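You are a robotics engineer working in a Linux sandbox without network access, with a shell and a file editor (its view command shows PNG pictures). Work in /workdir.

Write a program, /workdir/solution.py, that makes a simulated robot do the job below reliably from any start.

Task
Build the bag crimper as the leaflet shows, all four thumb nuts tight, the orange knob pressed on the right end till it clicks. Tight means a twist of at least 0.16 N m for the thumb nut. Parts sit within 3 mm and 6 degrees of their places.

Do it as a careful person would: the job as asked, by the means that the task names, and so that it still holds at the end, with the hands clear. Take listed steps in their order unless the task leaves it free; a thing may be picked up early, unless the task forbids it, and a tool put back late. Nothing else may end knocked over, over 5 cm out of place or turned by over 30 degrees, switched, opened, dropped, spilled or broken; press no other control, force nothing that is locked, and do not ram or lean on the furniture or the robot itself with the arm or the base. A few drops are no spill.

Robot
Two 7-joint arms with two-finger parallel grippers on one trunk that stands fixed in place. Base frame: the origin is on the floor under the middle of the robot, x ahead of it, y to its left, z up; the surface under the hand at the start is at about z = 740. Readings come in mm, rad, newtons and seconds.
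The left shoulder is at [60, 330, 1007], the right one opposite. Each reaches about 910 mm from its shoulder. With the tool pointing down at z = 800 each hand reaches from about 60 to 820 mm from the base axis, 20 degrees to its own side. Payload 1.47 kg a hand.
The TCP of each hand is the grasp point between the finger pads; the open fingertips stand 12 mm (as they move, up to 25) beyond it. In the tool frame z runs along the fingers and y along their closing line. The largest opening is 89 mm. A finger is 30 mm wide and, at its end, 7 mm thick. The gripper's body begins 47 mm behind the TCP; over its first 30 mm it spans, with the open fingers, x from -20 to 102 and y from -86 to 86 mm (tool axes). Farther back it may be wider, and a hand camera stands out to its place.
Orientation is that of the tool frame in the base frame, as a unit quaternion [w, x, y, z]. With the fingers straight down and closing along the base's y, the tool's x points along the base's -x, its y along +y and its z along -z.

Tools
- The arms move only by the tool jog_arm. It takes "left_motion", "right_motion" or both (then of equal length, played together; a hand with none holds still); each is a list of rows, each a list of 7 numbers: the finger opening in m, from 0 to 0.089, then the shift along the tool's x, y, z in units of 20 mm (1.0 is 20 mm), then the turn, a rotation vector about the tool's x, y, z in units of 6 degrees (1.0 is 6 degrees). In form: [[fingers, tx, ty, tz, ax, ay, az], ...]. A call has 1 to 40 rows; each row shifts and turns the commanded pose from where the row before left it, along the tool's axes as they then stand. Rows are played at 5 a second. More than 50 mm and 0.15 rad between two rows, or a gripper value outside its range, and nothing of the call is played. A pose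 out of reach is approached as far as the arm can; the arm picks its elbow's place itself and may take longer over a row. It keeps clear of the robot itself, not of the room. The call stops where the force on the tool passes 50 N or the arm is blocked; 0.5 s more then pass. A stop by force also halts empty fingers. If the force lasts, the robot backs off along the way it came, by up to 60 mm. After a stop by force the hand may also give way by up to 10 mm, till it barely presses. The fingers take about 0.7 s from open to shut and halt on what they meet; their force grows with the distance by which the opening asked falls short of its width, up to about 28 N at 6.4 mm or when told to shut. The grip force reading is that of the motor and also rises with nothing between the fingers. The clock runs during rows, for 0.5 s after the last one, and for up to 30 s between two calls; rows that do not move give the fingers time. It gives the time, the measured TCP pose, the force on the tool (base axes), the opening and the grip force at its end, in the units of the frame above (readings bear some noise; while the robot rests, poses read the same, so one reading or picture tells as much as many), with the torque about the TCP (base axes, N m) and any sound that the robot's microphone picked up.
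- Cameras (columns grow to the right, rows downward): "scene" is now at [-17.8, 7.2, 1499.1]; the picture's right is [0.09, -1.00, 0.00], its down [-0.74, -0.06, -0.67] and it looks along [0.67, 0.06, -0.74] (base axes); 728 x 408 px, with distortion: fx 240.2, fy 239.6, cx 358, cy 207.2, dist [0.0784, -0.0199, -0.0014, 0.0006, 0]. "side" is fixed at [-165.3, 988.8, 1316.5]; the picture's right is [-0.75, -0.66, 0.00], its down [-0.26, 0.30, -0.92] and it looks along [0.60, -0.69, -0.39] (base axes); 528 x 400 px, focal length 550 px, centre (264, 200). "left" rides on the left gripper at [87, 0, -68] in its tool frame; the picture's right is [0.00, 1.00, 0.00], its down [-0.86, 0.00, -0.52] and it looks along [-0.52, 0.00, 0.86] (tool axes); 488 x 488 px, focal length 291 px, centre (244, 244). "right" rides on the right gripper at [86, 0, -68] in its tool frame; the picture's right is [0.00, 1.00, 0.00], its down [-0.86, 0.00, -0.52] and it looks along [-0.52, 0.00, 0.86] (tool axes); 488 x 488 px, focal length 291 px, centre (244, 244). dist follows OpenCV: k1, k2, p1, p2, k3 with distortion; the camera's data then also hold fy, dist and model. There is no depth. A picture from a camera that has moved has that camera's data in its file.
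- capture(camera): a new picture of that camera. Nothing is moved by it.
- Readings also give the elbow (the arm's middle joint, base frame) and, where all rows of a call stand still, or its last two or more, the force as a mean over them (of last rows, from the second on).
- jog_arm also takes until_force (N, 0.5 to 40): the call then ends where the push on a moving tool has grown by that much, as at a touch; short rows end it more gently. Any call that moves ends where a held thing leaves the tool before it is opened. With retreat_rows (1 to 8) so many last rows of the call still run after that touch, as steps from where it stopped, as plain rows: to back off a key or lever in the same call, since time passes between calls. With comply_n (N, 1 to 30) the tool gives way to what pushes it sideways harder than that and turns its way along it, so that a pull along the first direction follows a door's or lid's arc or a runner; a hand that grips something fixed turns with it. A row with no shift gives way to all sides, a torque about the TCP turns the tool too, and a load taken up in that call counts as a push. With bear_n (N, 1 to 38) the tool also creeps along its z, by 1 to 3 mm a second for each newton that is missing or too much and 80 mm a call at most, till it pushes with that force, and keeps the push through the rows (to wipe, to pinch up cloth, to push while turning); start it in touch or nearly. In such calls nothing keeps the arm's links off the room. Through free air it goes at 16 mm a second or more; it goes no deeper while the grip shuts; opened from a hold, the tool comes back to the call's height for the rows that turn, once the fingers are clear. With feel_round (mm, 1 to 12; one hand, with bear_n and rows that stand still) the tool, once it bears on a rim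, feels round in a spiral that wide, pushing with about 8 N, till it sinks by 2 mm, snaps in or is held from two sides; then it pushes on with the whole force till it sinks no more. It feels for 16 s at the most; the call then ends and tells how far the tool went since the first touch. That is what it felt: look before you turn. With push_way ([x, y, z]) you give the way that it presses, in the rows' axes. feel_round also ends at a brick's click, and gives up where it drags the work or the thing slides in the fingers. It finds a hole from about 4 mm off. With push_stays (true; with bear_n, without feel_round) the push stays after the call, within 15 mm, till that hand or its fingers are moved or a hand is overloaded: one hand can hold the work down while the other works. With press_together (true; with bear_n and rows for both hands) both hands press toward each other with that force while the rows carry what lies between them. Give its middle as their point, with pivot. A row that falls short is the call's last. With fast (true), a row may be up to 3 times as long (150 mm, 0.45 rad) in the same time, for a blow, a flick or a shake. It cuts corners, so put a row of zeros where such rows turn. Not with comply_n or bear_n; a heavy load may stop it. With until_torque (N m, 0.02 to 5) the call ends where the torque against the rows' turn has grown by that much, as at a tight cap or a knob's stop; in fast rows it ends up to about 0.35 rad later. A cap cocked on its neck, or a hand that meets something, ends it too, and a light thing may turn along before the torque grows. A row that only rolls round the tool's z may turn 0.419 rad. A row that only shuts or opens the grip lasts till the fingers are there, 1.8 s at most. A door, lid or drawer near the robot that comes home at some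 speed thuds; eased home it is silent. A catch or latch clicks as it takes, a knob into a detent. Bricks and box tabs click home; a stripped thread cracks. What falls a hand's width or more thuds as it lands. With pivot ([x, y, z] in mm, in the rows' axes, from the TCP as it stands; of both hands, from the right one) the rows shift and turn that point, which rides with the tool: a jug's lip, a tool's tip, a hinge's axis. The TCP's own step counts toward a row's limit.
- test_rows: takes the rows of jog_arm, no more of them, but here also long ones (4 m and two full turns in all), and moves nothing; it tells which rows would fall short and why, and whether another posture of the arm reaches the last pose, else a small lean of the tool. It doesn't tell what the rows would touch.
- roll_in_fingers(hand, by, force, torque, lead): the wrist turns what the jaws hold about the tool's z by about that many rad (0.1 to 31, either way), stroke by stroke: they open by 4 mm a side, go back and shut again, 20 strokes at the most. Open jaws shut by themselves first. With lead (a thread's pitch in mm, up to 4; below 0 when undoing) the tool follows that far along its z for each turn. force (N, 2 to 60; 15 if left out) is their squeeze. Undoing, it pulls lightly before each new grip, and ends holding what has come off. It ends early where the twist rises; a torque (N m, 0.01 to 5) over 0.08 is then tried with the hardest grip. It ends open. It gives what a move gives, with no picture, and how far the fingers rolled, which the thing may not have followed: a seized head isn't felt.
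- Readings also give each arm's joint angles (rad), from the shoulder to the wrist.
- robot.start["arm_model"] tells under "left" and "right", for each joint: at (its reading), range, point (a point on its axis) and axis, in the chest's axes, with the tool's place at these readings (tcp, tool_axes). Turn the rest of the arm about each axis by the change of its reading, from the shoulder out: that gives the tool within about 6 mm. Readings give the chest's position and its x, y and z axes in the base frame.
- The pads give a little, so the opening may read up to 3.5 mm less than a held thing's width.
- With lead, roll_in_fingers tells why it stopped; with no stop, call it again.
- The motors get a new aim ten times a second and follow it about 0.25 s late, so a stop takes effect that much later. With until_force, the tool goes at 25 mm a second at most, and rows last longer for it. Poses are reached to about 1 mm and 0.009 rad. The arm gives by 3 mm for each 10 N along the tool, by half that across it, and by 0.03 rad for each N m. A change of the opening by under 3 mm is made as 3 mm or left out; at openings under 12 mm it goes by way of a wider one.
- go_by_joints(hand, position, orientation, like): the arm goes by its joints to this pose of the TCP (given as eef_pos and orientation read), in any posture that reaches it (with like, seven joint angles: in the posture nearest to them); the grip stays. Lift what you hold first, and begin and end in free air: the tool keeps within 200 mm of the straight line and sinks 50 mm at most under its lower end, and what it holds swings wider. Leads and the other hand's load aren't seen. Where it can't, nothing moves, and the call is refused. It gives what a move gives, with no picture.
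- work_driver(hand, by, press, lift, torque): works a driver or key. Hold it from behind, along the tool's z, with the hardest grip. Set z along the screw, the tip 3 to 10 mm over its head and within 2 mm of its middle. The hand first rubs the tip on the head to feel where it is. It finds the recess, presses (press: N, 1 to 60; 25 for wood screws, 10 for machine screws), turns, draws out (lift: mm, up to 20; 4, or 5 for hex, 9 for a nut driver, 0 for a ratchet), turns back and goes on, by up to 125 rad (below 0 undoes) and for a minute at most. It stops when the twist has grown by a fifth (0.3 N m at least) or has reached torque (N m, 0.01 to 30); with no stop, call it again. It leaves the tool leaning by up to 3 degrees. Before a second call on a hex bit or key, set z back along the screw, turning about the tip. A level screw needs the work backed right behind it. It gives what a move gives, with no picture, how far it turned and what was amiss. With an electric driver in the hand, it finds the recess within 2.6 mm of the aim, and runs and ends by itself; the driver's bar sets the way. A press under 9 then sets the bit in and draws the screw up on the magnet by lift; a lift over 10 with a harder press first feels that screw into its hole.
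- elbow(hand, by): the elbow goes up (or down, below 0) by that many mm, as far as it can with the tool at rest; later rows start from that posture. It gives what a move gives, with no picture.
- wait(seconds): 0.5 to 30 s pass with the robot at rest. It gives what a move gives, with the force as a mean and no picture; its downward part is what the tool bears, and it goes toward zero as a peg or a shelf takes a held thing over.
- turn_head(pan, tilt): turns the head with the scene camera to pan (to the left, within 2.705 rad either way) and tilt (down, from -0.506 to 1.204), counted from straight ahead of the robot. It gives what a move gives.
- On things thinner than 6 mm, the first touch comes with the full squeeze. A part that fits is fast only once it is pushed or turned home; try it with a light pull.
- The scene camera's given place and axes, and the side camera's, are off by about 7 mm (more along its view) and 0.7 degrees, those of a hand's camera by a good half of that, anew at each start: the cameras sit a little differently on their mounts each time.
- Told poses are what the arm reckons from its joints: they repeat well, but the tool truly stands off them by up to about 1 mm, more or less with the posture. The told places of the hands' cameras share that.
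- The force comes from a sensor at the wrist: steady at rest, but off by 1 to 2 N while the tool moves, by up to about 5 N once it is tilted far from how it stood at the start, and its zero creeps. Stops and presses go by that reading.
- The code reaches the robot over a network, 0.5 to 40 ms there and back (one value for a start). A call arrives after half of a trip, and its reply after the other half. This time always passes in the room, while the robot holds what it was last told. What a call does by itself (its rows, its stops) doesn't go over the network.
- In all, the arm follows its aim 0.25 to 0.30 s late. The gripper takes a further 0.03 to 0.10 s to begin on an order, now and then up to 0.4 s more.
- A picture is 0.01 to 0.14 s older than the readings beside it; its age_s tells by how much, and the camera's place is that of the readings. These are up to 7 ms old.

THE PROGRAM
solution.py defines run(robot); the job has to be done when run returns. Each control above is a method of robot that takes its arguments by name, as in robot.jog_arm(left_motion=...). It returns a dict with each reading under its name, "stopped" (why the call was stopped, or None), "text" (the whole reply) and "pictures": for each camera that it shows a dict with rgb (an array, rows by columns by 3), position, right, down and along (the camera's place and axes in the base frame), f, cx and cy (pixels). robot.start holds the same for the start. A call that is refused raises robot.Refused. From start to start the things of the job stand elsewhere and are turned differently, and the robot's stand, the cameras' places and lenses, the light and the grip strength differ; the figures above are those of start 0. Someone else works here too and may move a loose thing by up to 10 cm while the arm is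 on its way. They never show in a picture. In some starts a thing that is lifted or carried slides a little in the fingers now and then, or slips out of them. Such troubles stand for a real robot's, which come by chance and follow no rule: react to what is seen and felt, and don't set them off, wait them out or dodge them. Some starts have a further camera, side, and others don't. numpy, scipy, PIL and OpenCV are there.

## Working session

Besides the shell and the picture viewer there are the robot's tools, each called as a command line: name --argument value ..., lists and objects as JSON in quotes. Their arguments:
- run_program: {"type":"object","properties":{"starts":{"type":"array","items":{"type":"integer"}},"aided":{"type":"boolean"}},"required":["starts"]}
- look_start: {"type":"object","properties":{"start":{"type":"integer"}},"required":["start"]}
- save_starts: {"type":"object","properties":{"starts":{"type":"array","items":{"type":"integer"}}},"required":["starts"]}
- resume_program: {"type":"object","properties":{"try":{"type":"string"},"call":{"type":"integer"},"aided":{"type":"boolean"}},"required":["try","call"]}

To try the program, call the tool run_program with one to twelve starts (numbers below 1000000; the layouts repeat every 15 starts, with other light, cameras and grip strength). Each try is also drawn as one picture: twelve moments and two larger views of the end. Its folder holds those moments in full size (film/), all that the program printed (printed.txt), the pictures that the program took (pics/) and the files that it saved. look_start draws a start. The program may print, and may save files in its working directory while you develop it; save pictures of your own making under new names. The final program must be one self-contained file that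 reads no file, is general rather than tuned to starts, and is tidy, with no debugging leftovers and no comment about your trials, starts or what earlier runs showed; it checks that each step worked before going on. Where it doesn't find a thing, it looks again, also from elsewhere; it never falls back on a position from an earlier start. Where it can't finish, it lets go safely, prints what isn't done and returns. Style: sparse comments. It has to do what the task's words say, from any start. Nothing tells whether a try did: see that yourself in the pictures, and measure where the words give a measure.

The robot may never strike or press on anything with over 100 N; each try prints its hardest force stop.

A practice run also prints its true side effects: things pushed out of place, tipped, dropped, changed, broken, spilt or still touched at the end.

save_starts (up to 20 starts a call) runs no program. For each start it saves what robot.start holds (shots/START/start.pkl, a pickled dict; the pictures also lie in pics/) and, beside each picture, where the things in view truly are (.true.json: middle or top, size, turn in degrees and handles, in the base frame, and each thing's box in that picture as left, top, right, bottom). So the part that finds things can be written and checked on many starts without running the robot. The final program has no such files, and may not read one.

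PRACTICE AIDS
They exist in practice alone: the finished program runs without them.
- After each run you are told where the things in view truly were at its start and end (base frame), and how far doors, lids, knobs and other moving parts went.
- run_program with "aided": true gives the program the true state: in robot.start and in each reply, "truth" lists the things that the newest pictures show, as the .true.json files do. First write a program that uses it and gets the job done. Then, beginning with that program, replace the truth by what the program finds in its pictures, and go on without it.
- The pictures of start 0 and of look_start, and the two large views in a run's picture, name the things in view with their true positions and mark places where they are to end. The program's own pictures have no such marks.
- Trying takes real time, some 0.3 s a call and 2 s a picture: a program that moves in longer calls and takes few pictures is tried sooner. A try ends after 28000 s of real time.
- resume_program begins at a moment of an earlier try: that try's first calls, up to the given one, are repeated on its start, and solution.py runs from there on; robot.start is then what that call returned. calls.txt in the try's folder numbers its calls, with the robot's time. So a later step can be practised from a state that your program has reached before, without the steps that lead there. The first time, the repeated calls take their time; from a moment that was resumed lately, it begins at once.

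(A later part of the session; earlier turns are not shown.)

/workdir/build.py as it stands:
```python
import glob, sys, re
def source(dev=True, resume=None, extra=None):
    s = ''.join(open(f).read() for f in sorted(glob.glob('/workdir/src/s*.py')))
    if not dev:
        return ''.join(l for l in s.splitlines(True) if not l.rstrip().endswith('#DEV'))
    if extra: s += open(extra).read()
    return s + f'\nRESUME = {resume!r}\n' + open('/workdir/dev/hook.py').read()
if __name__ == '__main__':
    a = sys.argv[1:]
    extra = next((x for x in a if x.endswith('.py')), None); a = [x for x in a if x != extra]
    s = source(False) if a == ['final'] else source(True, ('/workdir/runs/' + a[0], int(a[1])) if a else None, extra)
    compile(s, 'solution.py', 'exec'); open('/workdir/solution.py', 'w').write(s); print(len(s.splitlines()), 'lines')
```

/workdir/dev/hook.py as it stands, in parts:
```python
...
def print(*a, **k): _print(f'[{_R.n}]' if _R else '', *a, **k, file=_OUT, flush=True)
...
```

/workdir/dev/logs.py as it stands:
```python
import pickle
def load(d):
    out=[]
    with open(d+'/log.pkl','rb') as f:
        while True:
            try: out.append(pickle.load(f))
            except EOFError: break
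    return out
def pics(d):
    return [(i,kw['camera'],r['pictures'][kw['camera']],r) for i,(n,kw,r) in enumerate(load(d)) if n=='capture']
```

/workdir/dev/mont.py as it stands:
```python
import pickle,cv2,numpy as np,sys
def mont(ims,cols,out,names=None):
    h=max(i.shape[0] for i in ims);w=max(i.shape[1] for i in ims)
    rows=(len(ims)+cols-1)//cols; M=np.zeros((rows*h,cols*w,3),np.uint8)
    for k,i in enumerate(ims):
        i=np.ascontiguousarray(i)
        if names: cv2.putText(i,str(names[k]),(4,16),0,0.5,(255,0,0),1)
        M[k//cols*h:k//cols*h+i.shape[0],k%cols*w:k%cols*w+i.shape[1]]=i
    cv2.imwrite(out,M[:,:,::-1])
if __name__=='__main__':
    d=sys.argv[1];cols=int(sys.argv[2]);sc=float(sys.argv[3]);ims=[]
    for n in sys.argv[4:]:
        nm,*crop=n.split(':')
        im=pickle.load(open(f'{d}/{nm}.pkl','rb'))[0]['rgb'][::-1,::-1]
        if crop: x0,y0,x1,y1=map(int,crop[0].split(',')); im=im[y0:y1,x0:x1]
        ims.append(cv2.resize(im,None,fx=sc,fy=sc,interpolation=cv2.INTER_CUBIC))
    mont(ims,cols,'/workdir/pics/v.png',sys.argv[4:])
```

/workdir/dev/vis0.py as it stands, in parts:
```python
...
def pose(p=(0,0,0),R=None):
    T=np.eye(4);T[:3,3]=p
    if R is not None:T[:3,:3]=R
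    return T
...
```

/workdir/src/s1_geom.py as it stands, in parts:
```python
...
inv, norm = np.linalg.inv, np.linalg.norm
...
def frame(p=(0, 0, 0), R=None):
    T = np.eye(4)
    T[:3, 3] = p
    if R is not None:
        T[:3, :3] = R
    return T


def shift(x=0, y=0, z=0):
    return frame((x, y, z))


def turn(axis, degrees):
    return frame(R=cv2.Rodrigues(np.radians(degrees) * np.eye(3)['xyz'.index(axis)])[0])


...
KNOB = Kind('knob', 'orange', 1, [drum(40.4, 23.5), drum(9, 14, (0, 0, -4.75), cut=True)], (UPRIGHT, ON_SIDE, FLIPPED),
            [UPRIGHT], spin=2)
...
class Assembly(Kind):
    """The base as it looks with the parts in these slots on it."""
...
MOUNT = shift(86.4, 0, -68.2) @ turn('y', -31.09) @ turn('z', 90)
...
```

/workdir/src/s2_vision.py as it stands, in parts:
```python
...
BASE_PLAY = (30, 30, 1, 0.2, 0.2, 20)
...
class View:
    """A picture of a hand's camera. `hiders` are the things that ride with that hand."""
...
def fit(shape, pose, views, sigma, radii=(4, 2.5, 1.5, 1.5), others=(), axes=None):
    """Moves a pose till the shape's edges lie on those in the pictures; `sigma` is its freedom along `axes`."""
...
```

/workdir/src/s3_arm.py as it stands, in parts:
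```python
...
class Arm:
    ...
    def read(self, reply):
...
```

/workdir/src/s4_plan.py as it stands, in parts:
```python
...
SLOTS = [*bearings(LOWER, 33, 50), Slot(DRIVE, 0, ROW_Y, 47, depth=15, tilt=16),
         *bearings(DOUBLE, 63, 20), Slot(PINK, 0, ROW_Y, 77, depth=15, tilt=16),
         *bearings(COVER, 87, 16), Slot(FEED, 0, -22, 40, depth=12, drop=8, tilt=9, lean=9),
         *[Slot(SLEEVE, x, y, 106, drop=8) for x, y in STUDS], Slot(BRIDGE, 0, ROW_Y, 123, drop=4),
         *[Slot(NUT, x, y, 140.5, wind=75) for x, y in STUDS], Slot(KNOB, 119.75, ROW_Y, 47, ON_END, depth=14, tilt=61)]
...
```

run_program --starts '[0]' --aided true

```text
start 0: the program ran to its end; ended at 1018 s after 542 calls; force stops 0; side effects: none; picture: runs/017_start0/film.png
truly, at the start (base frame, mm): crimper base middle [685.0, -80.0, 810.0], turned -98.0 degrees; feed block middle [549.0, -2.0, 762.0], turned -98.0 degrees; lower bearing middle [470.0, 409.0, 755.0], turned -165.0 degrees; lower bearing middle [857.0, 167.0, 755.0], turned 85.0 degrees; double bearing middle [735.0, 111.0, 755.0], turned 21.0 degrees; double bearing middle [556.0, 231.0, 755.0], turned -116.0 degrees; bearing cover middle [546.0, 424.0, 749.0], turned 37.0 degrees; bearing cover middle [652.0, 408.0, 749.0], turned 2.0 degrees; long axle roller middle [686.0, -281.0, 764.0], turned -89.0 degrees; pink roller middle [699.0, -343.0, 764.0], turned -89.0 degrees; spring sleeve middle [490.0, 306.0, 750.0], turned 78.0 degrees; spring sleeve middle [647.0, 97.0, 750.0], turned 158.0 degrees; spring sleeve middle [680.0, 147.0, 750.0], turned -114.0 degrees; spring sleeve middle [505.0, 107.0, 750.0], turned -149.0 degrees; crimper bridge middle [857.0, -489.0,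 747.0], turned -13.0 degrees; thumb nut middle [630.0, 191.0, 748.0], turned -11.0 degrees
truly, at the end (base frame, mm): crimper base middle [506.0, -37.0, 810.0], turned -95.0 degrees; feed block middle [484.0, -36.0, 780.0], turned -95.0 degrees; lower bearing middle [536.0, 46.0, 773.0], turned -95.0 degrees; lower bearing middle [521.0, -124.0, 773.0], turned 85.0 degrees; double bearing middle [521.0, -124.0, 803.0], turned 85.0 degrees; double bearing middle [536.0, 46.0, 803.0], turned -95.0 degrees; bearing cover middle [536.0, 46.0, 827.0], turned 85.0 degrees; bearing cover middle [521.0, -124.0, 827.0], turned -95.0 degrees; long axle roller middle [527.0, -49.0, 787.0], turned -5.0 degrees; pink roller middle [528.0, -40.0, 817.0], turned -5.0 degrees; spring sleeve middle [563.0, 43.0, 846.0], turned 41.0 degrees; spring sleeve middle [508.0, 48.0, 846.0], turned 135.0 degrees; spring sleeve middle [548.0, -127.0, 846.0], turned -135.0 degrees; spring sleeve middle [492.0, -121.0, 846.0], turned -94.0 degrees; crimper bridge middle [528.0, -40.0, 863.0], turned 85.0 degrees; thumb nut middle [564.0, 43.0, 879.0], turned 56.0 degrees
[540]    base fit 0.76 1190 [505.4 -36.2 739.9] [0.12 0.3 ] -95.23
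[540] The crimper is built.
[542] END sim 1018.5 real 4577 cpu 50
```

```bash
cd /workdir && cat runs/017_start0/dev.txt | cut -c1-300
```

```text
[9] mount [-2.2 -2.8 -0.9] [-0.   -0.07 -0.25]
[18] mount [ 1.   1.4 -2.3] [-0.    0.04  0.04]
[18] table [ 245. -100.  740.] [560. 520. 740.] [ 560. -680.  740.]
[18]    found base [685. -79. 740.] -98 [-0. -0.  1.] 0.96
[18]    found base [687. -78. 740.] -98 [-0.  0.  1.] 0.85
[22] leaflet 197 [ 907. -119.  844.] [ 0.87 -0.02 -0.49] -221 216
[22]    found pink roller [ 700. -339.  764.] -179 [-0. -0.  1.] 0.98
[22]    found long axle roller [ 700. -279.  764.] -179 [-0. -0.  1.] 0.86
[22]    long end 0.4 48 0.19 96
[22]    found bridge [ 858. -485.  747.] 167 [ 0. -0.  1.] 0.95
[22]    found feed block [549.  -2. 762.] 82 [ 0. -0.  1.] 0.99
[22]    found knob [ 554. -193.  752.] 0 [ 0. -0.  1.] 1.0
[22]    found double bearing [555. 231. 755.] 153 [0. 0. 1.] 0.97
[22]    found double bearing [735. 112. 755.] 111 [ 0. -0.  1.] 0.98
[22]    found bearing cover [652. 407. 749.] 92 [-0. -0.  1.] 0.99
[22]    found bearing cover [546. 424. 749.] 127 [-0. -0.  1.] 0.98
[22]    found lower bearing [470. 409. 755.] 105 [-0. -0.  1.] 1.0
[22]    found lower bearing [857. 167. 755.] 175 [ 0. -0.  1.] 0.96
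[22]    found spring sleeve [646.  97. 750.] 0 [0. 0. 1.] 1.0
[22]    found spring sleeve [504. 108. 750.] 0 [ 0. -0.  1.] 0.99
[22]    found spring sleeve [490. 306. 750.] 0 [0. 0. 1.] 0.91
[22]    found spring sleeve [681. 148. 750.] 0 [0. 0. 1.] 0.97
[22]    found thumb nut [629. 191. 750.] 0 [-0.  0.  1.] 0.96
[22]    found thumb nut [720. 344. 750.] 0 [ 0. -0.  1.] 0.94
[22]    found thumb nut [855. 338. 751.] 0 [0. 0. 1.] 0.96
[22]    found thumb nut [909. 253. 751.] 0 [0. 0. 1.] 0.93
[22] SLOT lower bearing at -85, 22
[22]  pulls [[-85.0, -6.0], [85.0, 50.0]] [[-125.0, 11.0], [-168.0, -10.0]] end [490.61 -28.84  -1.78] ['feed block', 'knob'] 2
[24]  take right knob [ 556. -192.  752.] slant 0 open 64.4 load [-0.   0.  15.6]
[29]    load 0.53 0.71 change [-1.9  0.1  2.5] [  0.  -14.2   0. ] open 42.2
[29]  set down knob [ 535. -240.  752.] [-0.  0.  1.] slant 14
[32]    stop stopped in row 7 (right hand): the force on the tool changed by as muc [-0.1  0.1  0. ] [-0.1 -0.3 -4.4]
[34]  pulls [[-85.0, -6.0], [85.0, 50.0]] [[-125.0, 11.0], [-168.0, -10.0]] end [490.61 -28.84  -1.78] ['feed block'] 1
[36]  take right feed block [548.   0. 762.] slant 0 open 64.0 load [-0.   0.  25.9]
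[41]    load 1.0 1.0 change [-1.5  0.1  0.9] [0.  0.3 0.3] open 39.4
[41]  set down feed block [322.  60. 762.] [0. 0. 1.] slant 0
[44]    stop stopped in row 8 (right hand): the force on the tool changed by as muc [-0.2  0.2 -0.9] [-0.4 -0.5 -1.7]
[46]  pulls [[-85.0, -6.0], [85.0, 50.0]] [[-125.0, 11.0], [-168.0, -10.0]] end [490.61 -28.84  -1.78] [] 0
[49]    base fit 0.93 500 [685.2 -80.7 739.3] [0.08 0.12] -97.83
[53]    pulled left 20 [ 5.3 -1.8 -0.1] [-0.04 -0.15  0.03] 8.2 [-2.7 -0.1  0.1]
[57]    base fit 0.92 512 [618.2 -57.  740.1] [0.2  0.06] -61.26
[57]    base [618. -57. 740.] -61 expected 609 -59 -64
[57]  pulls [[85.0, 50.0], [85.0, -6.0]] [[-161.0, -15.0], [0.0, 0.0]] end [499.72 -30.93  -1.68] [] 0
[60]    base fit 0.91 558 [618.6 -54.2 739.7] [0.29 0.06] -61.32
[64]    pulled right 0 [ 5.3 -7.  -0.1] [-0.14 -0.06 -0.05] 8.2 [-3.6  8.1  0.3]
[68]    base fit 0.82 416 [507.2 -37.4 740.3] [ 0.28 -0.04] -95.78
[68]    base [507. -37. 740.] -96 expected 500 -31 -96
[71]  take left lower bearing [470. 409. 755.] slant 0 open 42.0 load [ 0.  0. 20.]
[77]    load 0.97 0.97 change [-0.9  0.1  0.7] [ 0.  -0.4 -0. ] open 18.0
[77]    base fit 0.96 415 [505.6 -39.7 739.3] [-0.02  0.1 ] -95.69
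[79]    load 0.98 0.98 change [-0.1  0.   0.1] [ 0. -0. -0.] open 18.0
[79]    base fit 0.94 314 [505.8 -40.4 739.7] [ 0.05 -0.06] -95.63
[79]    off [-0.7 -0.9  0.5] [ 0.2 -0.2  0.2] drop 42
[82]    down [ 0.4  0.1 -0.8] 42.2
[85]    base fit 0.95 595 [506.1 -40.1 739.9] [0.01 0.1 ] -95.7
[85]    seated 0.96 90 [-0.2 -0.  -0.4]
[85] SLOT lower bearing at 85, 22
[87]  take left lower bearing [857. 167. 755.] slant 30 open 42.0 load [-2.5  0.  19.3]
[92]    load 0.85 0.85 change [0.1 0.1 0.3] [-0.  -0.3  0.1] open 18.0
[92]  set down lower bearing [690. 240. 755.] [0. 0. 1.] slant 30
[95]    stop stopped in row 8 (left hand): the force on the tool changed by as much [ 0.2  0.1 -0.1] [-0.1  0.6 -1.3]
[99]  take left lower bearing [690. 240. 755.] slant 0 open 42.0 load [ 0.  0. 20.]
[105]    load 0.99 0.99 change [-0.3  0.1  0.5] [ 0.  -0.2  0.2] open 18.0
[105]    base fit 0.93 540 [505.9 -39.9 739.8] [0.   0.07] -95.73
[107]    load 1.0 1.0 change [-0.1 -0.   0.1] [ 0. -0.  0.] open 18.0
[107]    base fit 0.91 411 [506.2 -40.2 739.8] [-0.01 -0.01] -95.72
[107]    off [ 1.2  0.8 -0.8] [ 0.  -0.4  0.1] drop 42
[108]    stop stopped in row 16 (left hand): the force on the tool changed by as muc [0.2 0.1 0.9] [-0.3  0.1 -5. ]
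[108]    caught at 105.6 of 122.0
[109]    felt [-0.1  0.1] 39.4 [-1.   0.3  0.4] t: 200.3 | the left tool went since the first touch: [-0.7, -0.1, -65.9] | stopped in row 2 (left hand): it sank and bears again, or is held from two sides; the commanded pose is now the measured one
[109]    down [-1.   0.3  0.4] 39.4
[112]    base fit 0.88 713 [505.8 -40.  739.4] [0.04 0.16] -95.68
[112]    seated 0.98 87 [-0.  -0.4 -0.5]
[112] SLOT long axle roller at 0, 22
[115]    long end 0.74 47 0.13 47
[115]  take right long axle roller [ 700. -279.  764.] slant 0 open 53.5 load [ 0.   0.  14.7]
[121]    load 0.8 0.8 change [-0.9  0.1  0.4] [0.  0.6 0.1] open 28.9
[121]    base fit 0.85 326 [505.4 -37.7 740.2] [ 0.13 -0.02] -95.75
[123]    load 0.83 0.83 change [-0.   0.  -0.6] [-0.  -0.4 -0.1] open 28.9
[123]    base fit 0.75 243 [505.9 -38.3 739.6] [ 0.16 -0.03] -95.93
[123]    off [ 0.1 -0.8 -1.3] [ 0.5 -0.3 -0.4] drop 0
[124]    stop stopped in row 15 (right hand): the force on the tool changed by as mu [ 0.2 -0.1 -2.2] [-0.5 -0.  -4.9]
[124]    down [ 0.2 -0.1 -2.2] 1.7
[125]    load 0.83 0.83 change [-0.  -0.  -0.3] [-0.  -0.4  0.1] open 28.9
[125]    base fit 0.68 221 [506.  -38.5 739.6] [0.14 0.01] -96.02
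[125]    roller off -0.1
[128]    base fit 0.85 771 [505.6 -37.2 740. ] [0.35 0.18] -95.91
[128]    seated 0.88 191 [0.7 0.1 0.8]
[128]    long end 0.6 47 0.0 36
[128] SLOT double bearing at -85, 22
[131]  take left double bearing [556. 231. 755.] slant 0 open 42.0 load [ 0.  0. 20.]
[137]    load 0.95 0.95 change [-0.5  0.1  1.1] [ 0.  -0.1  0.2] open 18.0
[137]    base fit 0.89 750 [505.7 -39.3 739.5] [0.09 0.08] -95.71
[139]    load 0.95 0.95 change [-0.1  0.   0. ] [-0. -0.  0.] open 18.0
[139]    base fit 0.86 560 [506.1 -40.1 740.2] [-0.03 -0.02] -95.69
[139]    off [ 0.2 -1.1  1. ] [-0.3 -0.1  0.3] drop 12
[140]    stop stopped in row 16 (left hand): the force on the tool changed by as muc [-0.1 -0.5 -1.8] [ 0.2 -0.5 -3.9]
[140]    caught at 75.0 of 92.0
[141]    felt [-1.3 -0. ] 8.6 [-0.2 -0.2 -2.6] t: 257.9 | the left tool went since the first touch: [-1.1, 0.0, -66.3] | stopped in row 2 (left hand): it sank and bears again, or is held from two sides; the commanded pose is now the measured one
[141]    down [-0.2 -0.2 -2.6] 8.6
[144]    base fit 0.93 846 [505.6 -40.1 739.5] [0.02 0.19] -95.79
[144]    seated 0.99 97 [ 0.  -0.4 -1. ]
[144] SLOT double bearing at 85, 22
[146]  take left double bearing [736. 111. 755.] slant 15 open 42.0 load [-1.3 -0.  19.8]
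[151]    load 0.92 0.92 change [-0.3  0.1  1.1] [0.  0.3 0. ] open 18.0
[151]  set down double bearing [535. 180. 755.] [0. 0. 1.] slant 15
[154]    stop stopped in row 8 (left hand): the force on the tool changed by as much [-0.2 -0.3 -2.4] [-0.6 -0.4 -1. ]
[158]  take left double bearing [536. 180. 755.] slant 0 open 42.0 load [ 0.  0. 20.]
[164]    load 0.94 0.94 change [0.3 0.1 0.7] [ 0.  -0.1  0.1] open 18.0
[164]    base fit 0.86 797 [506.  -39.8 739.3] [-0.02  0.19] -95.77
[166]    load 0.93 0.93 change [-0.1  0.   0.1] [-0.  -0.1  0. ] open 18.0
[166]    base fit 0.84 591 [506.1 -40.  739.4] [0.05 0.09] -95.82
[166]    off [0.1 0.9 0.7] [ 0.  -0.1 -0.1] drop 12
[169]    down [-0.2  0.2 -2.6] 11.9
[172]    base fit 0.92 880 [505.8 -40.1 739.2] [-0.02  0.01] -95.83
[172]    seated 0.98 89 [-0.  -0.1 -0.6]
[172] SLOT pink roller at 0, 22
[177]  take right pink roller [ 700. -341.  764.] slant 0 open 53.5 load [-0.   0.  14.7]
[183]    load 0.82 0.82 change [-0.1  0.1  0.3] [0.  0.6 0.4] open 28.9
[183]    base fit 0.87 284 [505.3 -37.8 739.8] [0.04 0.1 ] -95.86
[185]    load 0.81 0.81 change [ 0.   0.  -0.1] [-0.  0. -0.] open 28.9
[185]    base fit 0.67 283 [505.8 -38.7 739.6] [0.01 0.1 ] -95.9
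[185]    off [ 0.5 -0.1 -0.4] [-0.   0.1 -0.2] drop 0
[186]    stop stopped in row 15 (right hand): the force on the tool changed by as mu [ 0.2  0.3 -2.3] [-0.6 -0.3 -4.6]
[186]    down [ 0.2  0.3 -2.3] 1.3
[187]    load 0.77 0.77 change [-0.1 -0.  -0.5] [ 0.  -0.5 -0. ] open 28.9
[187]    base fit 0.75 221 [506.  -38.6 739.3] [0.05 0.15] -96.12
[187]    roller off -0.9
[189]    load 0.79 0.79 change [ 0.  -0.  -0.1] [ 0.  -0.1 -0. ] open 28.9
[189]    base fit 0.78 224 [506.  -38.7 739.4] [0.01 0.02] -96.0
[189]    roller off 0.7
[192]    base fit 0.84 703 [505.4 -38.2 739.4] [0.05 0.18] -95.97
[192]    seated 0.85 177 [0.5 0.1 1.5]
[192] SLOT bearing cover at -85, 22
[195]  take left bearing cover [546. 424. 749.] slant 0 open 42.0 load [-0.  0. 19.]
[201]    load 1.0 1.0 change [-0.6  0.1  1. ] [ 0.  -0.1 -0.1] open 18.0
[201]    base fit 0.91 769 [505.4 -40.  739.5] [ 0.03 -0.06] -95.76
[203]    load 1.0 1.0 change [ 0.  0. -0.] [ 0. -0.  0.] open 18.0
[203]    base fit 0.9 500 [505.6 -40.1 740. ] [ 0.09 -0.17] -95.62
[203]    off [-0.2 -0.4  0.2] [-0.   0.1  0.1] drop 14
[206]    down [-0.3 -0.6 -0.2] 12.8
[209]    base fit 0.91 845 [505.4 -40.5 739.8] [-0.13  0.09] -95.67
[209]    seated 1.0 71 [-0.1  0.1  0.1]
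[209] SLOT bearing cover at 85, 22
[211]  take left bearing cover [652. 407. 749.] slant 0 open 42.0 load [ 0.  0. 19.]
[217]    load 1.0 1.0 change [-0.5  0.1  0.4] [ 0.  -0.1  0. ] open 18.0
[217]    base fit 0.88 805 [505.6 -40.4 739.5] [0. 0.] -95.8
[219]    load 0.99 0.99 change [-0.1  0.   0.1] [-0.  -0.1  0. ] open 18.0
[219]    base fit 0.87 566 [506.6 -39.9 740.3] [0.05 0.05] -95.65
[219]    off [ 1.6 -0.4  0.4] [-0.1  0.2  0.2] drop 14
[221]    stop stopped in row 3 (left hand): the force on the tool changed by as much [-0.7 -0.1 -0.2] [  0.3   0.2 -29.1]
[221]    caught at 44.3 of 62.0
[222]    felt [-1.3  0.5] 10.8 [-0.3 -0.3  0.4] t: 387.1 | the left tool went since the first touch: [-1.1, 1.2, 0.2] | stopped in row 2 (left hand): it sank and bears again, or is held from two sides; the commanded pose is now the measured one
[222]    down [-0.3 -0.3  0.4] 10.8
[225]    base fit 0.87 904 [505.5 -39.5 738.9] [0.08 0.18] -95.7
[225]    seated 1.0 72 [0.  0.1 0.3]
[225] SLOT feed block at 0, -22
[228]  take right feed block [322.  62. 762.] slant 0 open 64.0 load [ 0.   0.  25.9]
[234]    load 1.0 1.0 change [-1.   0.   0.3] [0.  0.4 0. ] open 39.4
[234]    base fit 0.82 430 [504.3 -37.1 739.8] [0.22 0.03] -96.26
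[236]    load 0.99 0.99 change [ 0.1  0.  -0.1] [0. 0. 0.] open 39.4
[236]    base fit 0.71 256 [505.4 -39.  739.9] [0.09 0.01] -96.29
[236]    off [ 0.7 -1.8  0.3] [-0.1 -0.1 -0. ] drop 6
[237]    down [ 0.3  0.1 -1.4] 6.5
[240]    base fit 0.84 889 [505.3 -38.2 739.3] [0.09 0.27] -95.9
[240]    seated 1.0 93 [-0.2 -0.   0.8]
[240] SLOT spring sleeve at -85, 50
[243]  take left spring sleeve [490. 306. 750.] slant 0 open 41.7 load [ 0.   0.  18.2]
[249]    load 0.86 0.86 change [-0.5 -0.   0.3] [-0.  -0.2 -0. ] open 17.7
[249]    base fit 0.92 753 [505.2 -39.5 739.2] [ 0.06 -0.04] -95.91
[251]    load 0.88 0.88 change [-0.2 -0.   0.2] [-0.  -0.3 -0. ] open 17.7
[251]    base fit 0.94 547 [505.8 -39.7 739.6] [ 0.13 -0.24] -95.88
[251]    off [-0.7  0.   1. ] [-0.2 -0.3  0.2] drop 0
[252]    stop stopped in row 16 (left hand): the force on the tool changed by as muc [-0.4  0.1  0.8] [-0.4 -0.9 -4.5]
[252]    caught at 27.2 of 43.75
[253]    felt [-0.1  0.4] -0.8 [-0.4  0.   0.9] t: 442.6 | the left tool went since the first touch: [-0.1, 0.3, -28.0] | stopped in row 2 (left hand): it sank and bears again, or is held from two sides; the commanded pose is now the measured one
[253]    down [-0.4  0.   0.9] -0.8
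[256]    base fit 0.91 768 [505.3 -39.4 739.1] [0.07 0.03] -95.88
[256]    seated 0.97 39 [-0.  -0.1 -0.2]
[256] SLOT spring sleeve at -85, -6
[258]  take left spring sleeve [647.  97. 750.] slant 0 open 41.7 load [ 0.  -0.  18.2]
[264]    load 0.76 0.76 change [-0.4  0.   0.6] [-0.  -0.1 -0. ] open 17.7
[264]    base fit 0.95 817 [505.7 -39.9 740.1] [0.03 0.05] -95.83
[266]    load 0.78 0.78 change [-0.2  0.   0.2] [-0.  -0.1 -0. ] open 17.7
[266]    base fit 0.94 727 [505.5 -39.9 739.6] [0.1  0.05] -95.93
[266]    off [ 0.4 -0.4 -0.6] [ 0.  -0.3 -0.2] drop 0
[267]    stop stopped in row 16 (left hand): the force on the tool changed by as muc [-0.4  0.1  0.4] [-0.2 -0.2 -4.8]
[267]    caught at 27.6 of 43.75
[268]    felt [0.1 0.6] -0.2 [-0.1  0.   0.9] t: 470.1 | the left tool went since the first touch: [-0.2, 0.4, -28.0] | stopped in row 2 (left hand): it sank and bears again, or is held from two sides; the commanded pose is now the measured one
[268]    down [-0.1  0.   0.9] -0.2
[271]    base fit 0.93 856 [505.3 -39.7 739.5] [0.04 0.08] -95.89
[271]    seated 0.95 44 [-0.3  0.2 -0.6]
[271] SLOT spring sleeve at 85, 50
[273]  take left spring sleeve [680. 147. 750.] slant 0 open 41.7 load [ 0.   0.  18.2]
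[279]    load 0.79 0.79 change [-0.6  0.1 -0.1] [-0.   0.2  0. ] open 17.7
[279]    base fit 0.92 1096 [506.5 -39.8 739.4] [-0.03 -0.04] -95.73
[281]    load 0.7 0.7 change [0. 0. 0.] [ 0.   0.2 -0. ] open 17.7
[281]    base fit 0.94 910 [506.2 -40.  739.9] [-0.16 -0.03] -95.78
[281]    off [-0.2 -1.5  1. ] [ 0.1  0.1 -0.3] drop 0
[286]    stop stopped in row 2 (left hand): the force on the tool changed by as much [-0.1 -0.3  0.8] [-0.5  0.2 -7.3]
[286]    down [-0.1 -0.3  0.8] -0.6
[289]    base fit 0.92 1118 [506.2 -39.9 739.6] [-0.    0.06] -95.74
[289]    seated 0.96 45 [-0.1  0.1 -0.5]
[289] SLOT spring sleeve at 85, -6
[291]  take left spring sleeve [505. 107. 750.] slant 0 open 41.7 load [ 0.   0.  18.2]
[297]    load 0.79 0.79 change [-0.5  0.1  0.1] [ 0.   0.3 -0. ] open 18.0
[297]    base fit 0.92 1204 [506.1 -39.9 739.3] [0.02 0.09] -95.77
[299]    load 0.74 0.84 change [-0.5  0.   0.4] [ 0.   1.3 -0. ] open 18.0
[299]    base fit 0.92 1088 [506.  -40.3 739.6] [-0.01  0.07] -95.76
[299]    off [ 0.1 -0.8  0.6] [ 1.2  0.9 -0.1] drop 0
[300]    stop stopped in row 9 (left hand): the force on the tool changed by as much [-0.3 -0.1  0.3] [  0.2   0.2 -19.2]
[300]    caught at 41.9 of 43.75
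[301]    felt [-1.3  1. ] -0.8 [ 0.1 -0.6  0.6] t: 522.4 | the left tool went since the first touch: [-0.9, 0.7, -0.2] | stopped in row 2 (left hand): it sank and bears again, or is held from two sides; the commanded pose is now the measured one
[301]    down [ 0.1 -0.6  0.6] -0.8
[304]    base fit 0.91 1187 [505.9 -40.  739.5] [-0.05  0.04] -95.77
[304]    seated 0.89 44 [ 0.1 -0.1  0.3]
[304] SLOT bridge at 0, 22
[307]  take right bridge [ 859. -487.  747.] slant 30 open 52.0 load [-11.7   0.   22.3]
[312]    load 0.87 0.87 change [-1.9 -0.1  0.6] [ 0.  0. -0.] open 27.9
[312]  set down bridge [ 671. -500.  747.] [-0.  0.  1.] slant 30
[319]  take right bridge [ 671. -499.  747.] slant 0 open 52.0 load [ 0.   0.  20.8]
[325]    load 0.83 0.83 change [-0.8  0.   1. ] [0.  0.  0.2] open 27.9
[325]    base fit 1.0 84 [505.2 -37.9 739.8] [ 0.02 -0.03] -95.84
[327]    load 0.83 0.83 change [-0. -0.  0.] [ 0. -0.  0.] open 27.9
[327]    base fit 1.0 74 [505.6 -37.9 740. ] [ 0.02 -0.04] -95.82
[327]    off [-0.1 -0.9  0.3] [0.  0.  0.1] drop 0
[328]    stop stopped in row 16 (right hand): the force on the tool changed by as mu [-0.2  0.2 -1. ] [-0.2  0.1 -2.4]
[328]    caught at 5.4 of 24.0
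[329]    felt [ 0.2 -0.7] -1.4 [-0.2  0.7 -0.9] t: 570.9 | the right tool went since the first touch: [0.1, -0.6, -5.6] | stopped in row 2 (right hand): it sank and bears again, or is held from two sides; the commanded pose is now the measured one
[329]    down [-0.2  0.7 -0.9] -1.4
[332]    base fit 0.84 405 [505.1 -37.5 739.6] [0.26 0.01] -95.9
[332]    seated 0.91 116 [-0.   0.  -0.8]
[332] SLOT thumb nut at -85, 50
[335]  take left thumb nut [631. 191. 750.] slant 0 open 51.0 load [ 0.   0.  17.3]
[341]    load 0.85 0.85 change [-0.8  0.   0.3] [ 0.   0.5 -0. ] open 27.9
[341]    base fit 0.86 802 [505.1 -40.9 739.4] [-0.26  0.22] -95.8
[343]    load 0.84 0.84 change [ 0.   0.  -0.1] [ 0.   0.1 -0. ] open 27.9
[343]    base fit 0.85 669 [505.4 -40.5 739.5] [-0.12  0.11] -95.88
[343]    off [-0.3  0.   0.6] [ 0.1  0.1 -0.4] drop 0
[344]    stop stopped in row 8 (left hand): the force on the tool changed by as much [ 0.1 -0.4  0.2] [-0.5 -0.1 -4.8]
[344]    on stud [-0.   0.1 -9.8] [ 0.1 -0.4  0.2] [-0.8  0.   0. ] roll 4.0
[345]    turned 3.8 [563.9  39.8 904.4] 27.5 [0.5 1.8 0. ] [ 0.09 -0.03  0.03]  
[348]    turned 8.8 [563.9  39.8 903.6] 27.9 [3.  0.4 0.2] [ 0.07 -0.17  0.02]  
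[351]    turned 13.8 [564.   39.8 902. ] 27.9 [1.1 2.6 0.3] [ 0.13 -0.06  0.03]  
[354]    turned 18.8 [564.   39.6 900.6] 27.9 [ 2.3  0.8 -0.1] [ 0.09 -0.07  0.03]  
[357]    turned 23.7 [563.9  39.9 899.6] 27.9 [ 2.2  0.9 -0.3] [ 0.08 -0.05  0.02]  
[360]    turned 28.7 [564.8  39.7 898.5] 27.9 [2.1 0.3 0.1] [ 0.09 -0.17  0.01]  
[363]    turned 33.6 [564.1  39.8 896.5] 27.9 [ 0.9  1.9 -0.1] [ 0.11 -0.14  0.03]  
[366]    turned 35.5 [564.6  39.7 898.7] 27.5 [ 0.9  1.1 -0.1] [ 0.08 -0.01 -0.12]  the torque grew by the amount 
[370]    twists [0.04 0.17 0.22 0.27] 0.0 
[373]    base fit 0.89 714 [505.6 -39.7 739.3] [ 0.02 -0.15] -95.91
[373] SLOT thumb nut at -85, -6
[375]  take left thumb nut [719. 343. 750.] slant 0 open 51.0 load [ 0.   0.  17.3]
[381]    load 0.91 0.91 change [0.1 0.  0.7] [ 0.   0.2 -0. ] open 27.5
[381]    base fit 0.84 1000 [505.4 -40.8 739.1] [-0.17  0.04] -95.9
[383]    load 0.9 0.9 change [-0.   0.1  0.1] [ 0.  0. -0.] open 27.5
[383]    base fit 0.83 803 [505.3 -40.5 738.8] [-0.09 -0.  ] -95.88
[383]    off [-0.  -0.3  0.5] [-0.3 -0.1  0.1] drop 0
[384]    stop stopped in row 8 (left hand): the force on the tool changed by as much [-0.3 -0.4 -0.1] [-0.2 -0.2 -4. ]
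[384]    on stud [-0.   0.2 -9.6] [-0.3 -0.4 -0.1] [0.  0.1 0. ] roll 4.0
[385]    turned 3.9 [508.5  45.3 905. ] 27.2 [ 2.   0.6 -1.6] [ 0.1  -0.06  0.03]  
[388]    turned 9.1 [508.3  45.4 904.1] 27.5 [2.1 0.2 1.7] [ 0.06 -0.07 -0.01]  
[391]    turned 14.4 [508.4  45.3 902.1] 27.9 [ 2.8  0.  -0.4] [0.13 0.01 0.03]  
[394]    turned 19.6 [508.1  45.4 901.1] 27.5 [ 0.1  0.3 -0.1] [ 0.07 -0.02  0.  ]  
[397]    turned 24.8 [508.4  45.3 900. ] 27.2 [2.6 0.  1.4] [0.12 0.04 0.04]  
[400]    turned 30.0 [508.1  45.3 898.2] 27.5 [-0.2 -0.1 -0.4] [ 0.07 -0.08 -0.02]  
[403]    turned 35.2 [508.2  45.2 896.8] 27.5 [-0.5 -0.6 -0.1] [ 0.12 -0.1  -0.01]  
[406]    turned 36.5 [507.6  45.1 898.8] 27.5 [-0.5 -0.8 -0.2] [ 0.13  0.04 -0.07] the torque grew by the amount  
[408]    twists [0.29 0.3 ] 0.0 
[411]    base fit 0.86 1097 [505.1 -40.3 739.6] [-0.03  0.01] -95.77
[411] SLOT thumb nut at 85, 50
[413]  take left thumb nut [855. 338. 750.] slant 30 open 51.0 load [-8.4  0.  20.2]
[418]    load 0.93 0.93 change [-0.   0.1  0.5] [0.  0.2 0. ] open 27.5
[418]  set down thumb nut [690. 220. 750.] [-0.  0.  1.] slant 30
[421]    stop stopped in row 8 (left hand): the force on the tool changed by as much [-0.4 -0.5 -0.1] [ 0.1 -0.1 -2. ]
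[425]  take left thumb nut [689. 220. 750.] slant 0 open 51.0 load [ 0.   0.  17.3]
[431]    load 0.9 0.9 change [-0.4 -0.   0.3] [ 0.   0.6 -0. ] open 27.5
[431]    base fit 0.87 663 [505.7 -40.3 739. ] [-0.03 -0.04] -95.77
[433]    load 0.91 0.91 change [ 0.1 -0.  -0. ] [-0.   0.2  0. ] open 27.5
[433]    base fit 0.9 551 [505.9 -40.2 739.6] [-0.07 -0.16] -95.76
[433]    off [-0.4 -0.8  0.3] [-0.4  0.3  0.1] drop 0
[434]    stop stopped in row 8 (left hand): the force on the tool changed by as much [-0.3 -0.4 -0.7] [-0.3 -0.5 -3.3]
[434]    on stud [  0.3  -0.2 -10.6] [-0.3 -0.4 -0.7] [-0.3 -0.1  0. ] roll 3.9
[435]    turned 3.7 [ 548.7 -129.4  904.4] 27.5 [ 3.5 -1.6 -2.4] [ 0.08 -0.2   0.03]  
[438]    turned 8.6 [ 548.  -129.1  903.2] 27.5 [ 2.8  1.3 -0.3] [ 0.1  -0.16  0.03]  
[441]    turned 13.5 [ 547.9 -129.4  902.4] 27.2 [3.1 2.2 0.1] [ 0.04 -0.12  0.02]  
[444]    turned 18.4 [ 548.5 -129.3  900.7] 26.9 [ 4.6 -1.5 -0.2] [ 0.1  -0.06  0.03]  
[447]    turned 23.3 [ 548.4 -129.5  899.6] 27.2 [ 5.2 -1.6 -0.3] [ 0.08 -0.02  0.03]  
[450]    turned 28.2 [ 547.8 -129.3  898.7] 27.2 [2.9 2.1 0.6] [ 0.04 -0.17  0.03]  
[453]    turned 33.1 [ 548.4 -129.3  897.6] 27.2 [ 5.2 -1.3 -0.2] [ 0.01 -0.1   0.02]  
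[456]    turned 35.3 [ 547.5 -129.3  899. ] 27.2 [ 1.5  1.4 -0.1] [ 0.04 -0.05 -0.23]  the torque grew by the amount 
[458]    twists [0.25 0.28] 0.01 
[461]    base fit 0.91 1009 [506.  -39.8 739.7] [-0.05 -0.06] -95.65
[461] SLOT thumb nut at 85, -6
[465]  take left thumb nut [909. 253. 750.] slant 45 open 51.0 load [-9.1  0.  20.7]
[470]    load 0.89 0.89 change [ 0.5 -0.   0.2] [-0.  -0.1 -0. ] open 27.5
[470]  set down thumb nut [690. 180. 750.] [ 0. -0.  1.] slant 45
[473]    stop stopped in row 8 (left hand): the force on the tool changed by as much [-0.8 -0.1 -0.1] [ 0.1 -0.  -3.1]
[477]  take left thumb nut [689. 180. 750.] slant 0 open 51.0 load [-0.   0.  17.3]
[483]    load 0.85 0.85 change [-0.1  0.1  0.3] [ 0.   0.4 -0. ] open 27.9
[483]    base fit 0.84 640 [505.6 -40.5 739.2] [0.   0.04] -95.79
[485]    load 0.89 0.89 change [ 0.1 -0.  -0.1] [ 0.   0.1 -0. ] open 27.9
[485]    base fit 0.88 570 [505.7 -40.4 739.2] [-0.01  0.02] -95.71
[485]    off [-0.4 -0.1 -0.2] [ 0.1  0.2 -0.1] drop 0
[486]    stop stopped in row 9 (left hand): the force on the tool changed by as much [-0.3 -0.6  0.2] [-0.1 -0.3 -4. ]
[486]    on stud [ -0.   -0.  -10.3] [-0.3 -0.6  0.2] [-0.   0.1  0. ] roll 4.0
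[487]    turned 3.7 [ 493.  -124.3  904. ] 27.9 [ 3.4 -1.4 -1.5] [ 0.06 -0.14  0.03]  
[490]    turned 8.6 [ 493.  -124.4  903.1] 27.9 [ 1.4  2.  -0.4] [-0.04 -0.16  0.01]  
[493]    turned 13.5 [ 493.2 -124.3  901.8] 27.9 [ 3.3 -0.9  0. ] [ 0.06 -0.1   0.03]  
[496]    turned 18.3 [ 492.3 -124.1  900.7] 27.5 [1.8 1.8 0. ] [ 0.04 -0.07  0.02]  
[499]    turned 23.2 [ 492.4 -124.2  898.9] 27.2 [ 1.1  1.8 -0.1] [ 0.11 -0.08  0.03]  
[502]    turned 28.0 [ 492.6 -124.3  898. ] 26.9 [ 3.3 -1.1 -0.1] [ 0.05 -0.17  0.02]  
[505]    turned 32.9 [ 492.9 -124.4  898.3] 27.2 [ 4.1 -1.1  0. ] [ 0.08 -0.08  0.02]  
[508]    turned 35.1 [ 491.9 -123.8  898.9] 27.2 [ 1.7 -0.5  0.1] [ 0.1  -0.06 -0.22]  the torque grew by the amount 
[510]    twists [0.27 0.29] 0.0 
[513]    base fit 0.91 1092 [506.2 -40.5 739.8] [-0.12 -0.14] -95.73
[513] SLOT knob at 120, 22
[516]  take right knob [ 535. -241.  752.] slant 30 open 64.4 load [ 6.5  0.  19. ]
[523]    base fit 0.87 583 [505.7 -40.5 740.4] [-0.06 -0.07] -95.73
[528]    load 0.71 0.71 change [-0.5  0.  -0.1] [ 0.  -1.2 -0. ] open 41.5
[528]    base fit 0.88 281 [505.1 -38.8 740.4] [0.05 0.17] -95.27
[530]    load 0.67 0.67 change [-0.3 -0.   0.1] [ 0.  -0.4 -0. ] open 41.5
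[530]    base fit 0.79 465 [505.4 -38.9 739.5] [-0.03  0.22] -95.46
[530]    off [-0.4  0.1 -1. ] [ 0.4 -0.1 -0.4] drop 0
[531]    stop stopped in row 11 (right hand): the force on the tool changed by as mu [-0.2  0.1  0.6] [ 1.5 17.2 -1. ]
[531]    touch [11.7 -0.2  0.2] [-0.2  0.1  0.6] 
[532]    pressed [-0.6 -0.5  1.6] [-9.6 -7.3 -0.1] t: 1002.1 | the right tool went since the first touch: [-0.7, 1.6, 1.2]
[533]    pressed [-12.7   2.4   1.3] [-10.3 -20.    1.1] t: 1003.4 | heard: snap
[540]    base fit 0.76 1190 [505.4 -36.2 739.9] [0.12 0.3 ] -95.23
[540] The crimper is built.
[542] END sim 1018.5 real 4577 cpu 50
```

View /workdir/runs/017_start0/film.png

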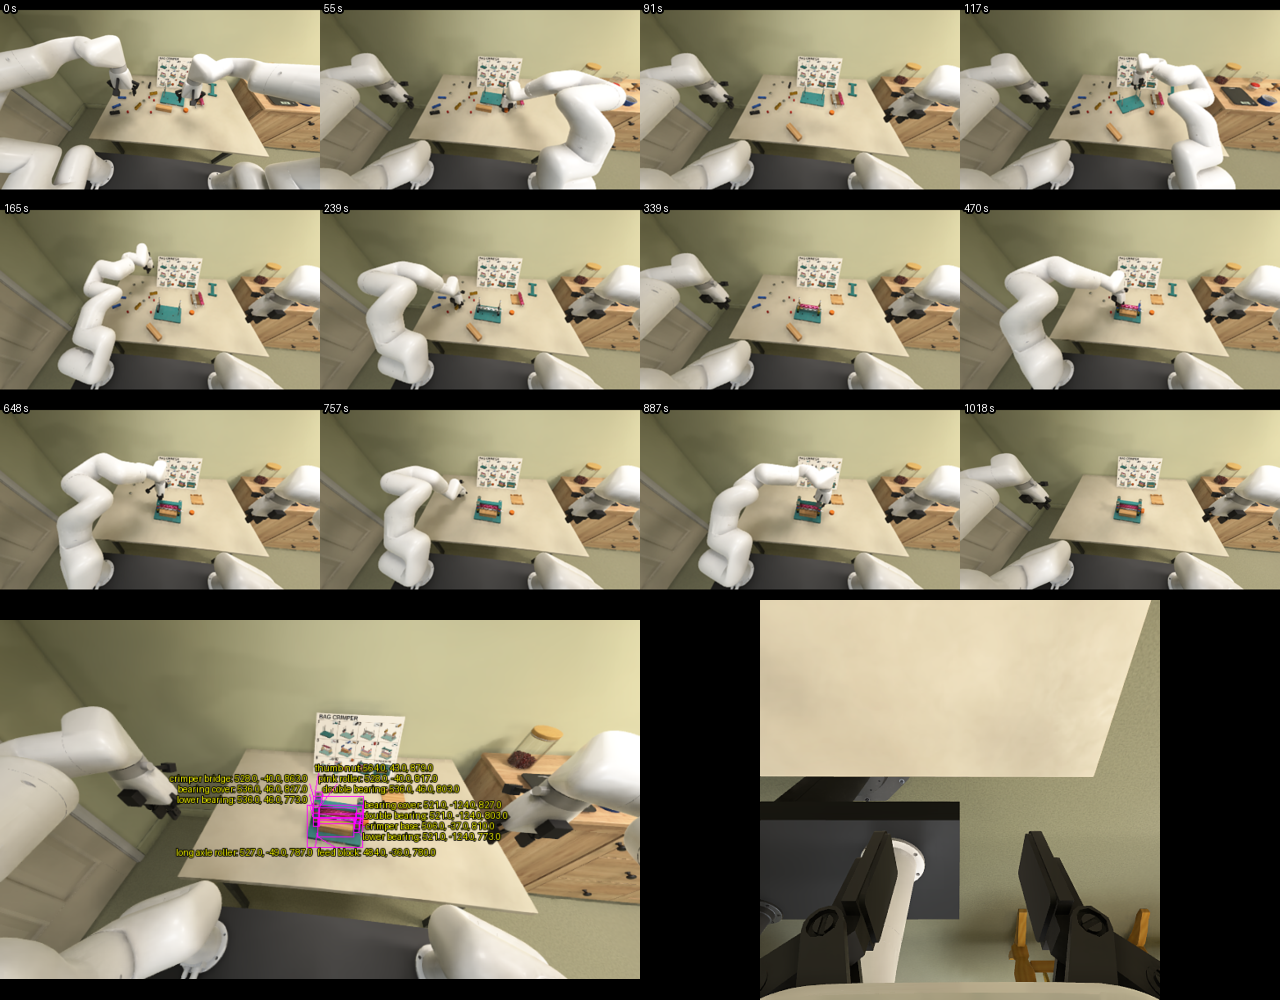

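```bash
cd /workdir && cat > dev/t23.py <<'E'
import sys; sys.path[:0]=['/workdir','/workdir/dev']
import logs,numpy as np,cv2
L=logs.load(sys.argv[1]); a,b=int(sys.argv[2]),int(sys.argv[3])
ims=[]
for i in range(a,min(b+1,len(L))):
    n,k,r=L[i]
    if not isinstance(r,dict): print(i,n,r); continue
    if n=='capture': ims.append(r['pictures'][k['camera']]['rgb']); print(i,'capture',k['camera']); continue
    print(i,n,{x:y for x,y in k.items() if x in('bear_n','feel_round','until_force')},r['t'],*[f"{h[0]}{r[h+'_eef_pos']} F{r[h+'_contact_force']} o{r[h+'_opening']}" for h in('left','right')],r.get('heard',''),(r['stopped'] or '')[24:60])
if ims: cv2.imwrite('pics/v.png',np.hstack(ims[-3:])[...,::-1])
E
python dev/t23.py runs/017_start0 529 542
```

```text
529 jog_arm {} 980.8 l[527.0, -42.3, 884.3] F[-0.3, -0.5, 0.7] o27.9 r[512.4, -206.2, 790.7] F[-0.4, 0.6, 0.1] o41.5  
530 capture right
531 jog_arm {'until_force': 5} 984.0 l[526.9, -42.4, 884.3] F[-0.7, -0.4, 0.2] o27.9 r[513.1, -191.7, 789.9] F[-0.2, 0.1, 0.6] o41.5   hand): the force on the tool change
532 jog_arm {'bear_n': 30, 'feel_round': 3} 1002.1 l[526.6, -42.4, 884.2] F[-1.3, -0.4, 0.1] o27.9 r[513.9, -179.4, 791.4] F[-9.6, -7.3, -0.1] o41.5  
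533 jog_arm {'bear_n': 36} 1003.4 l[527.7, -40.7, 884.2] F[-0.4, 2.7, -0.3] o27.9 r[518.0, -167.6, 791.1] F[-10.3, -20.0, 1.1] o40.8 snap 
534 jog_arm {} 1004.8 l[527.7, -40.7, 884.2] F[-1.0, 2.7, -0.3] o27.9 r[518.0, -167.1, 791.0] F[-0.2, 0.6, 0.1] o59.8  
535 jog_arm {} 1005.6 l[527.7, -40.7, 884.2] F[-0.8, 3.1, -0.2] o27.9 r[518.3, -173.7, 794.3] F[-0.1, 0.4, 0.0] o59.8  
536 jog_arm {} 1006.5 l[527.7, -40.7, 884.2] F[-1.3, 3.1, -0.2] o27.9 r[518.3, -173.7, 794.3] F[0.0, 0.7, 0.0] o64.9  
537 jog_arm {} 1009.0 l[527.7, -40.7, 884.2] F[-0.3, 2.6, -0.3] o27.9 r[517.2, -175.7, 950.9] F[-0.3, 0.7, 0.1] o64.9  
538 jog_arm {} 1010.0 l[526.4, -42.6, 884.4] F[-0.6, -0.4, -0.5] o32.3 r[517.4, -175.7, 950.7] F[-0.2, 0.6, 0.3] o64.9  
539 jog_arm {} 1011.7 l[527.2, -41.9, 949.2] F[-0.6, -0.3, -0.3] o32.3 r[517.4, -175.7, 950.6] F[0.0, 0.5, 0.1] o64.9  
540 capture right
541 go_by_joints {} 1015.6 l[328.7, 460.4, 1017.0] F[-0.6, -0.5, -0.1] o32.3 r[517.3, -175.7, 950.7] F[-0.3, 0.4, 0.0] o64.9  
542 go_by_joints {} 1018.5 l[329.1, 460.4, 1017.2] F[-0.5, -0.5, -0.2] o32.3 r[329.9, -460.8, 1016.3] F[-0.4, 0.6, 0.0] o64.9  
```

View /workdir/pics/v.png

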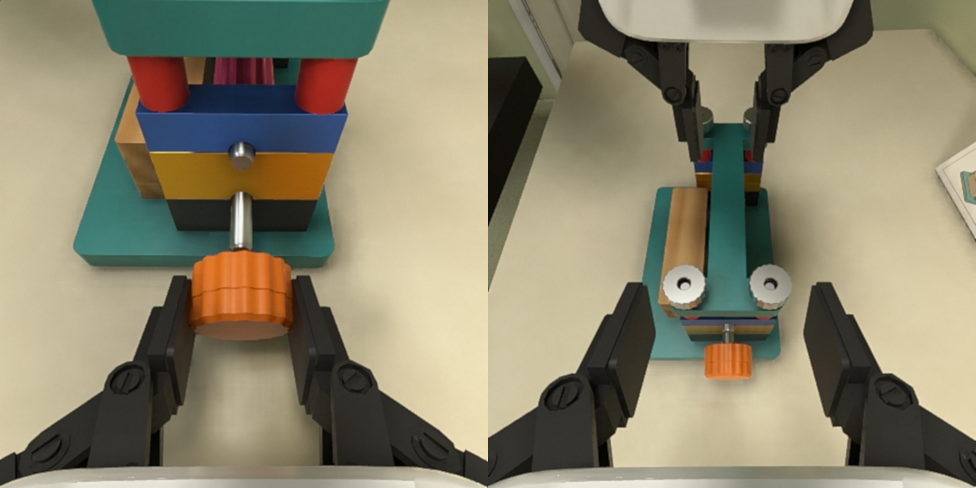

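```bash
cd /workdir && cat > /tmp/a.py <<'E'
exec(open('/workdir/dev/env.py').read())
L=logs.load('runs/017_start0')
for i in (532,533,534,535,536):
    n,k,r=L[i]; print(i,np.round(k['right_motion'],3).tolist()[:1],k.get('push_way'),[l for l in r['text'].splitlines() if not l.startswith(('left_','right_','chest','head'))], r['right_orientation'])
r=L[540][2]; mount=MOUNT@shift(1,1.4,-2.3)
v=View(r['pictures']['right'],65,mount)
B=shift(505.4,-36.2,739.9)@turn('z',-95.23)
m=fit(Assembly(SLOTS),B,[v],BASE_PLAY,(6,4,2.5,1.5,1.5)); B=m.pose; print(m.share,B[:3,3])
for dx in(-6,-3,0,3,6):
    m=fit(KNOB,B@shift(dx)@SLOTS[-1].pose,[v],(3,1,1,.3,.3,.3),(4,2.5,1.5,1.5),axes=B@frame(SLOTS[-1].pose[:3,3])); print(dx,round(m.share,2),m.count,(inv(B)@m.pose)[:3,3].round(1))
E
python /tmp/a.py | cut -c1-420
```

```text
 532 [[0.0, 0.0, 0.0, 0.0, 0.0, 0.0, 0.0]] [0.4740963933221221, -0.002072831152430301, 0.8804705067235185] ['t: 1002.1', "right joints allow a turn about the tool's z of: [5.585, -0.349]", 'the right tool went since the first touch: [-0.7, 1.6, 1.2]'] [-0.343, 0.637, 0.578, 0.377]
 533 [[0.0, 0.0, 0.0, 0.0, 0.0, 0.0, 0.0]] [0.4794779048653842, -0.0011243438241655068, 0.8775532317739289] ['t: 1003.4', "right joints allow a turn about the tool's z of: [5.585, -0.349]", 'heard: snap'] [-0.343, 0.639, 0.578, 0.374]
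 534 [[0.06, 0.0, 0.0, 0.0, 0.0, 0.0, 0.0]] None ['t: 1004.8', "right joints allow a turn about the tool's z of: [5.585, -0.349]"] [-0.343, 0.639, 0.578, 0.374]
 535 [[0.06, -0.484, 0.001, -0.875, 0.0, 0.0, 0.0]] None ['t: 1005.6', "right joints allow a turn about the tool's z of: [5.585, -0.349]"] [-0.344, 0.636, 0.578, 0.38]
 536 [[0.065, 0.0, 0.0, 0.0, 0.0, 0.0, 0.0]] None ['t: 1006.5', "right joints allow a turn about the tool's z of: [5.585, -0.349]"] [-0.344, 0.636, 0.578, 0.38]
 0.7563025210084033 [505.23447445 -36.22488463 739.84586173]
 -6 0.44 111 [115.4  22.   47. ]
 -3 0.72 111 [117.6  22.1  46.9]
 0 0.71 111 [117.6  22.   46.9]
 3 0.4 111 [122.5  21.9  47. ]
 6 0.5 111 [126.7  22.   47. ]
```

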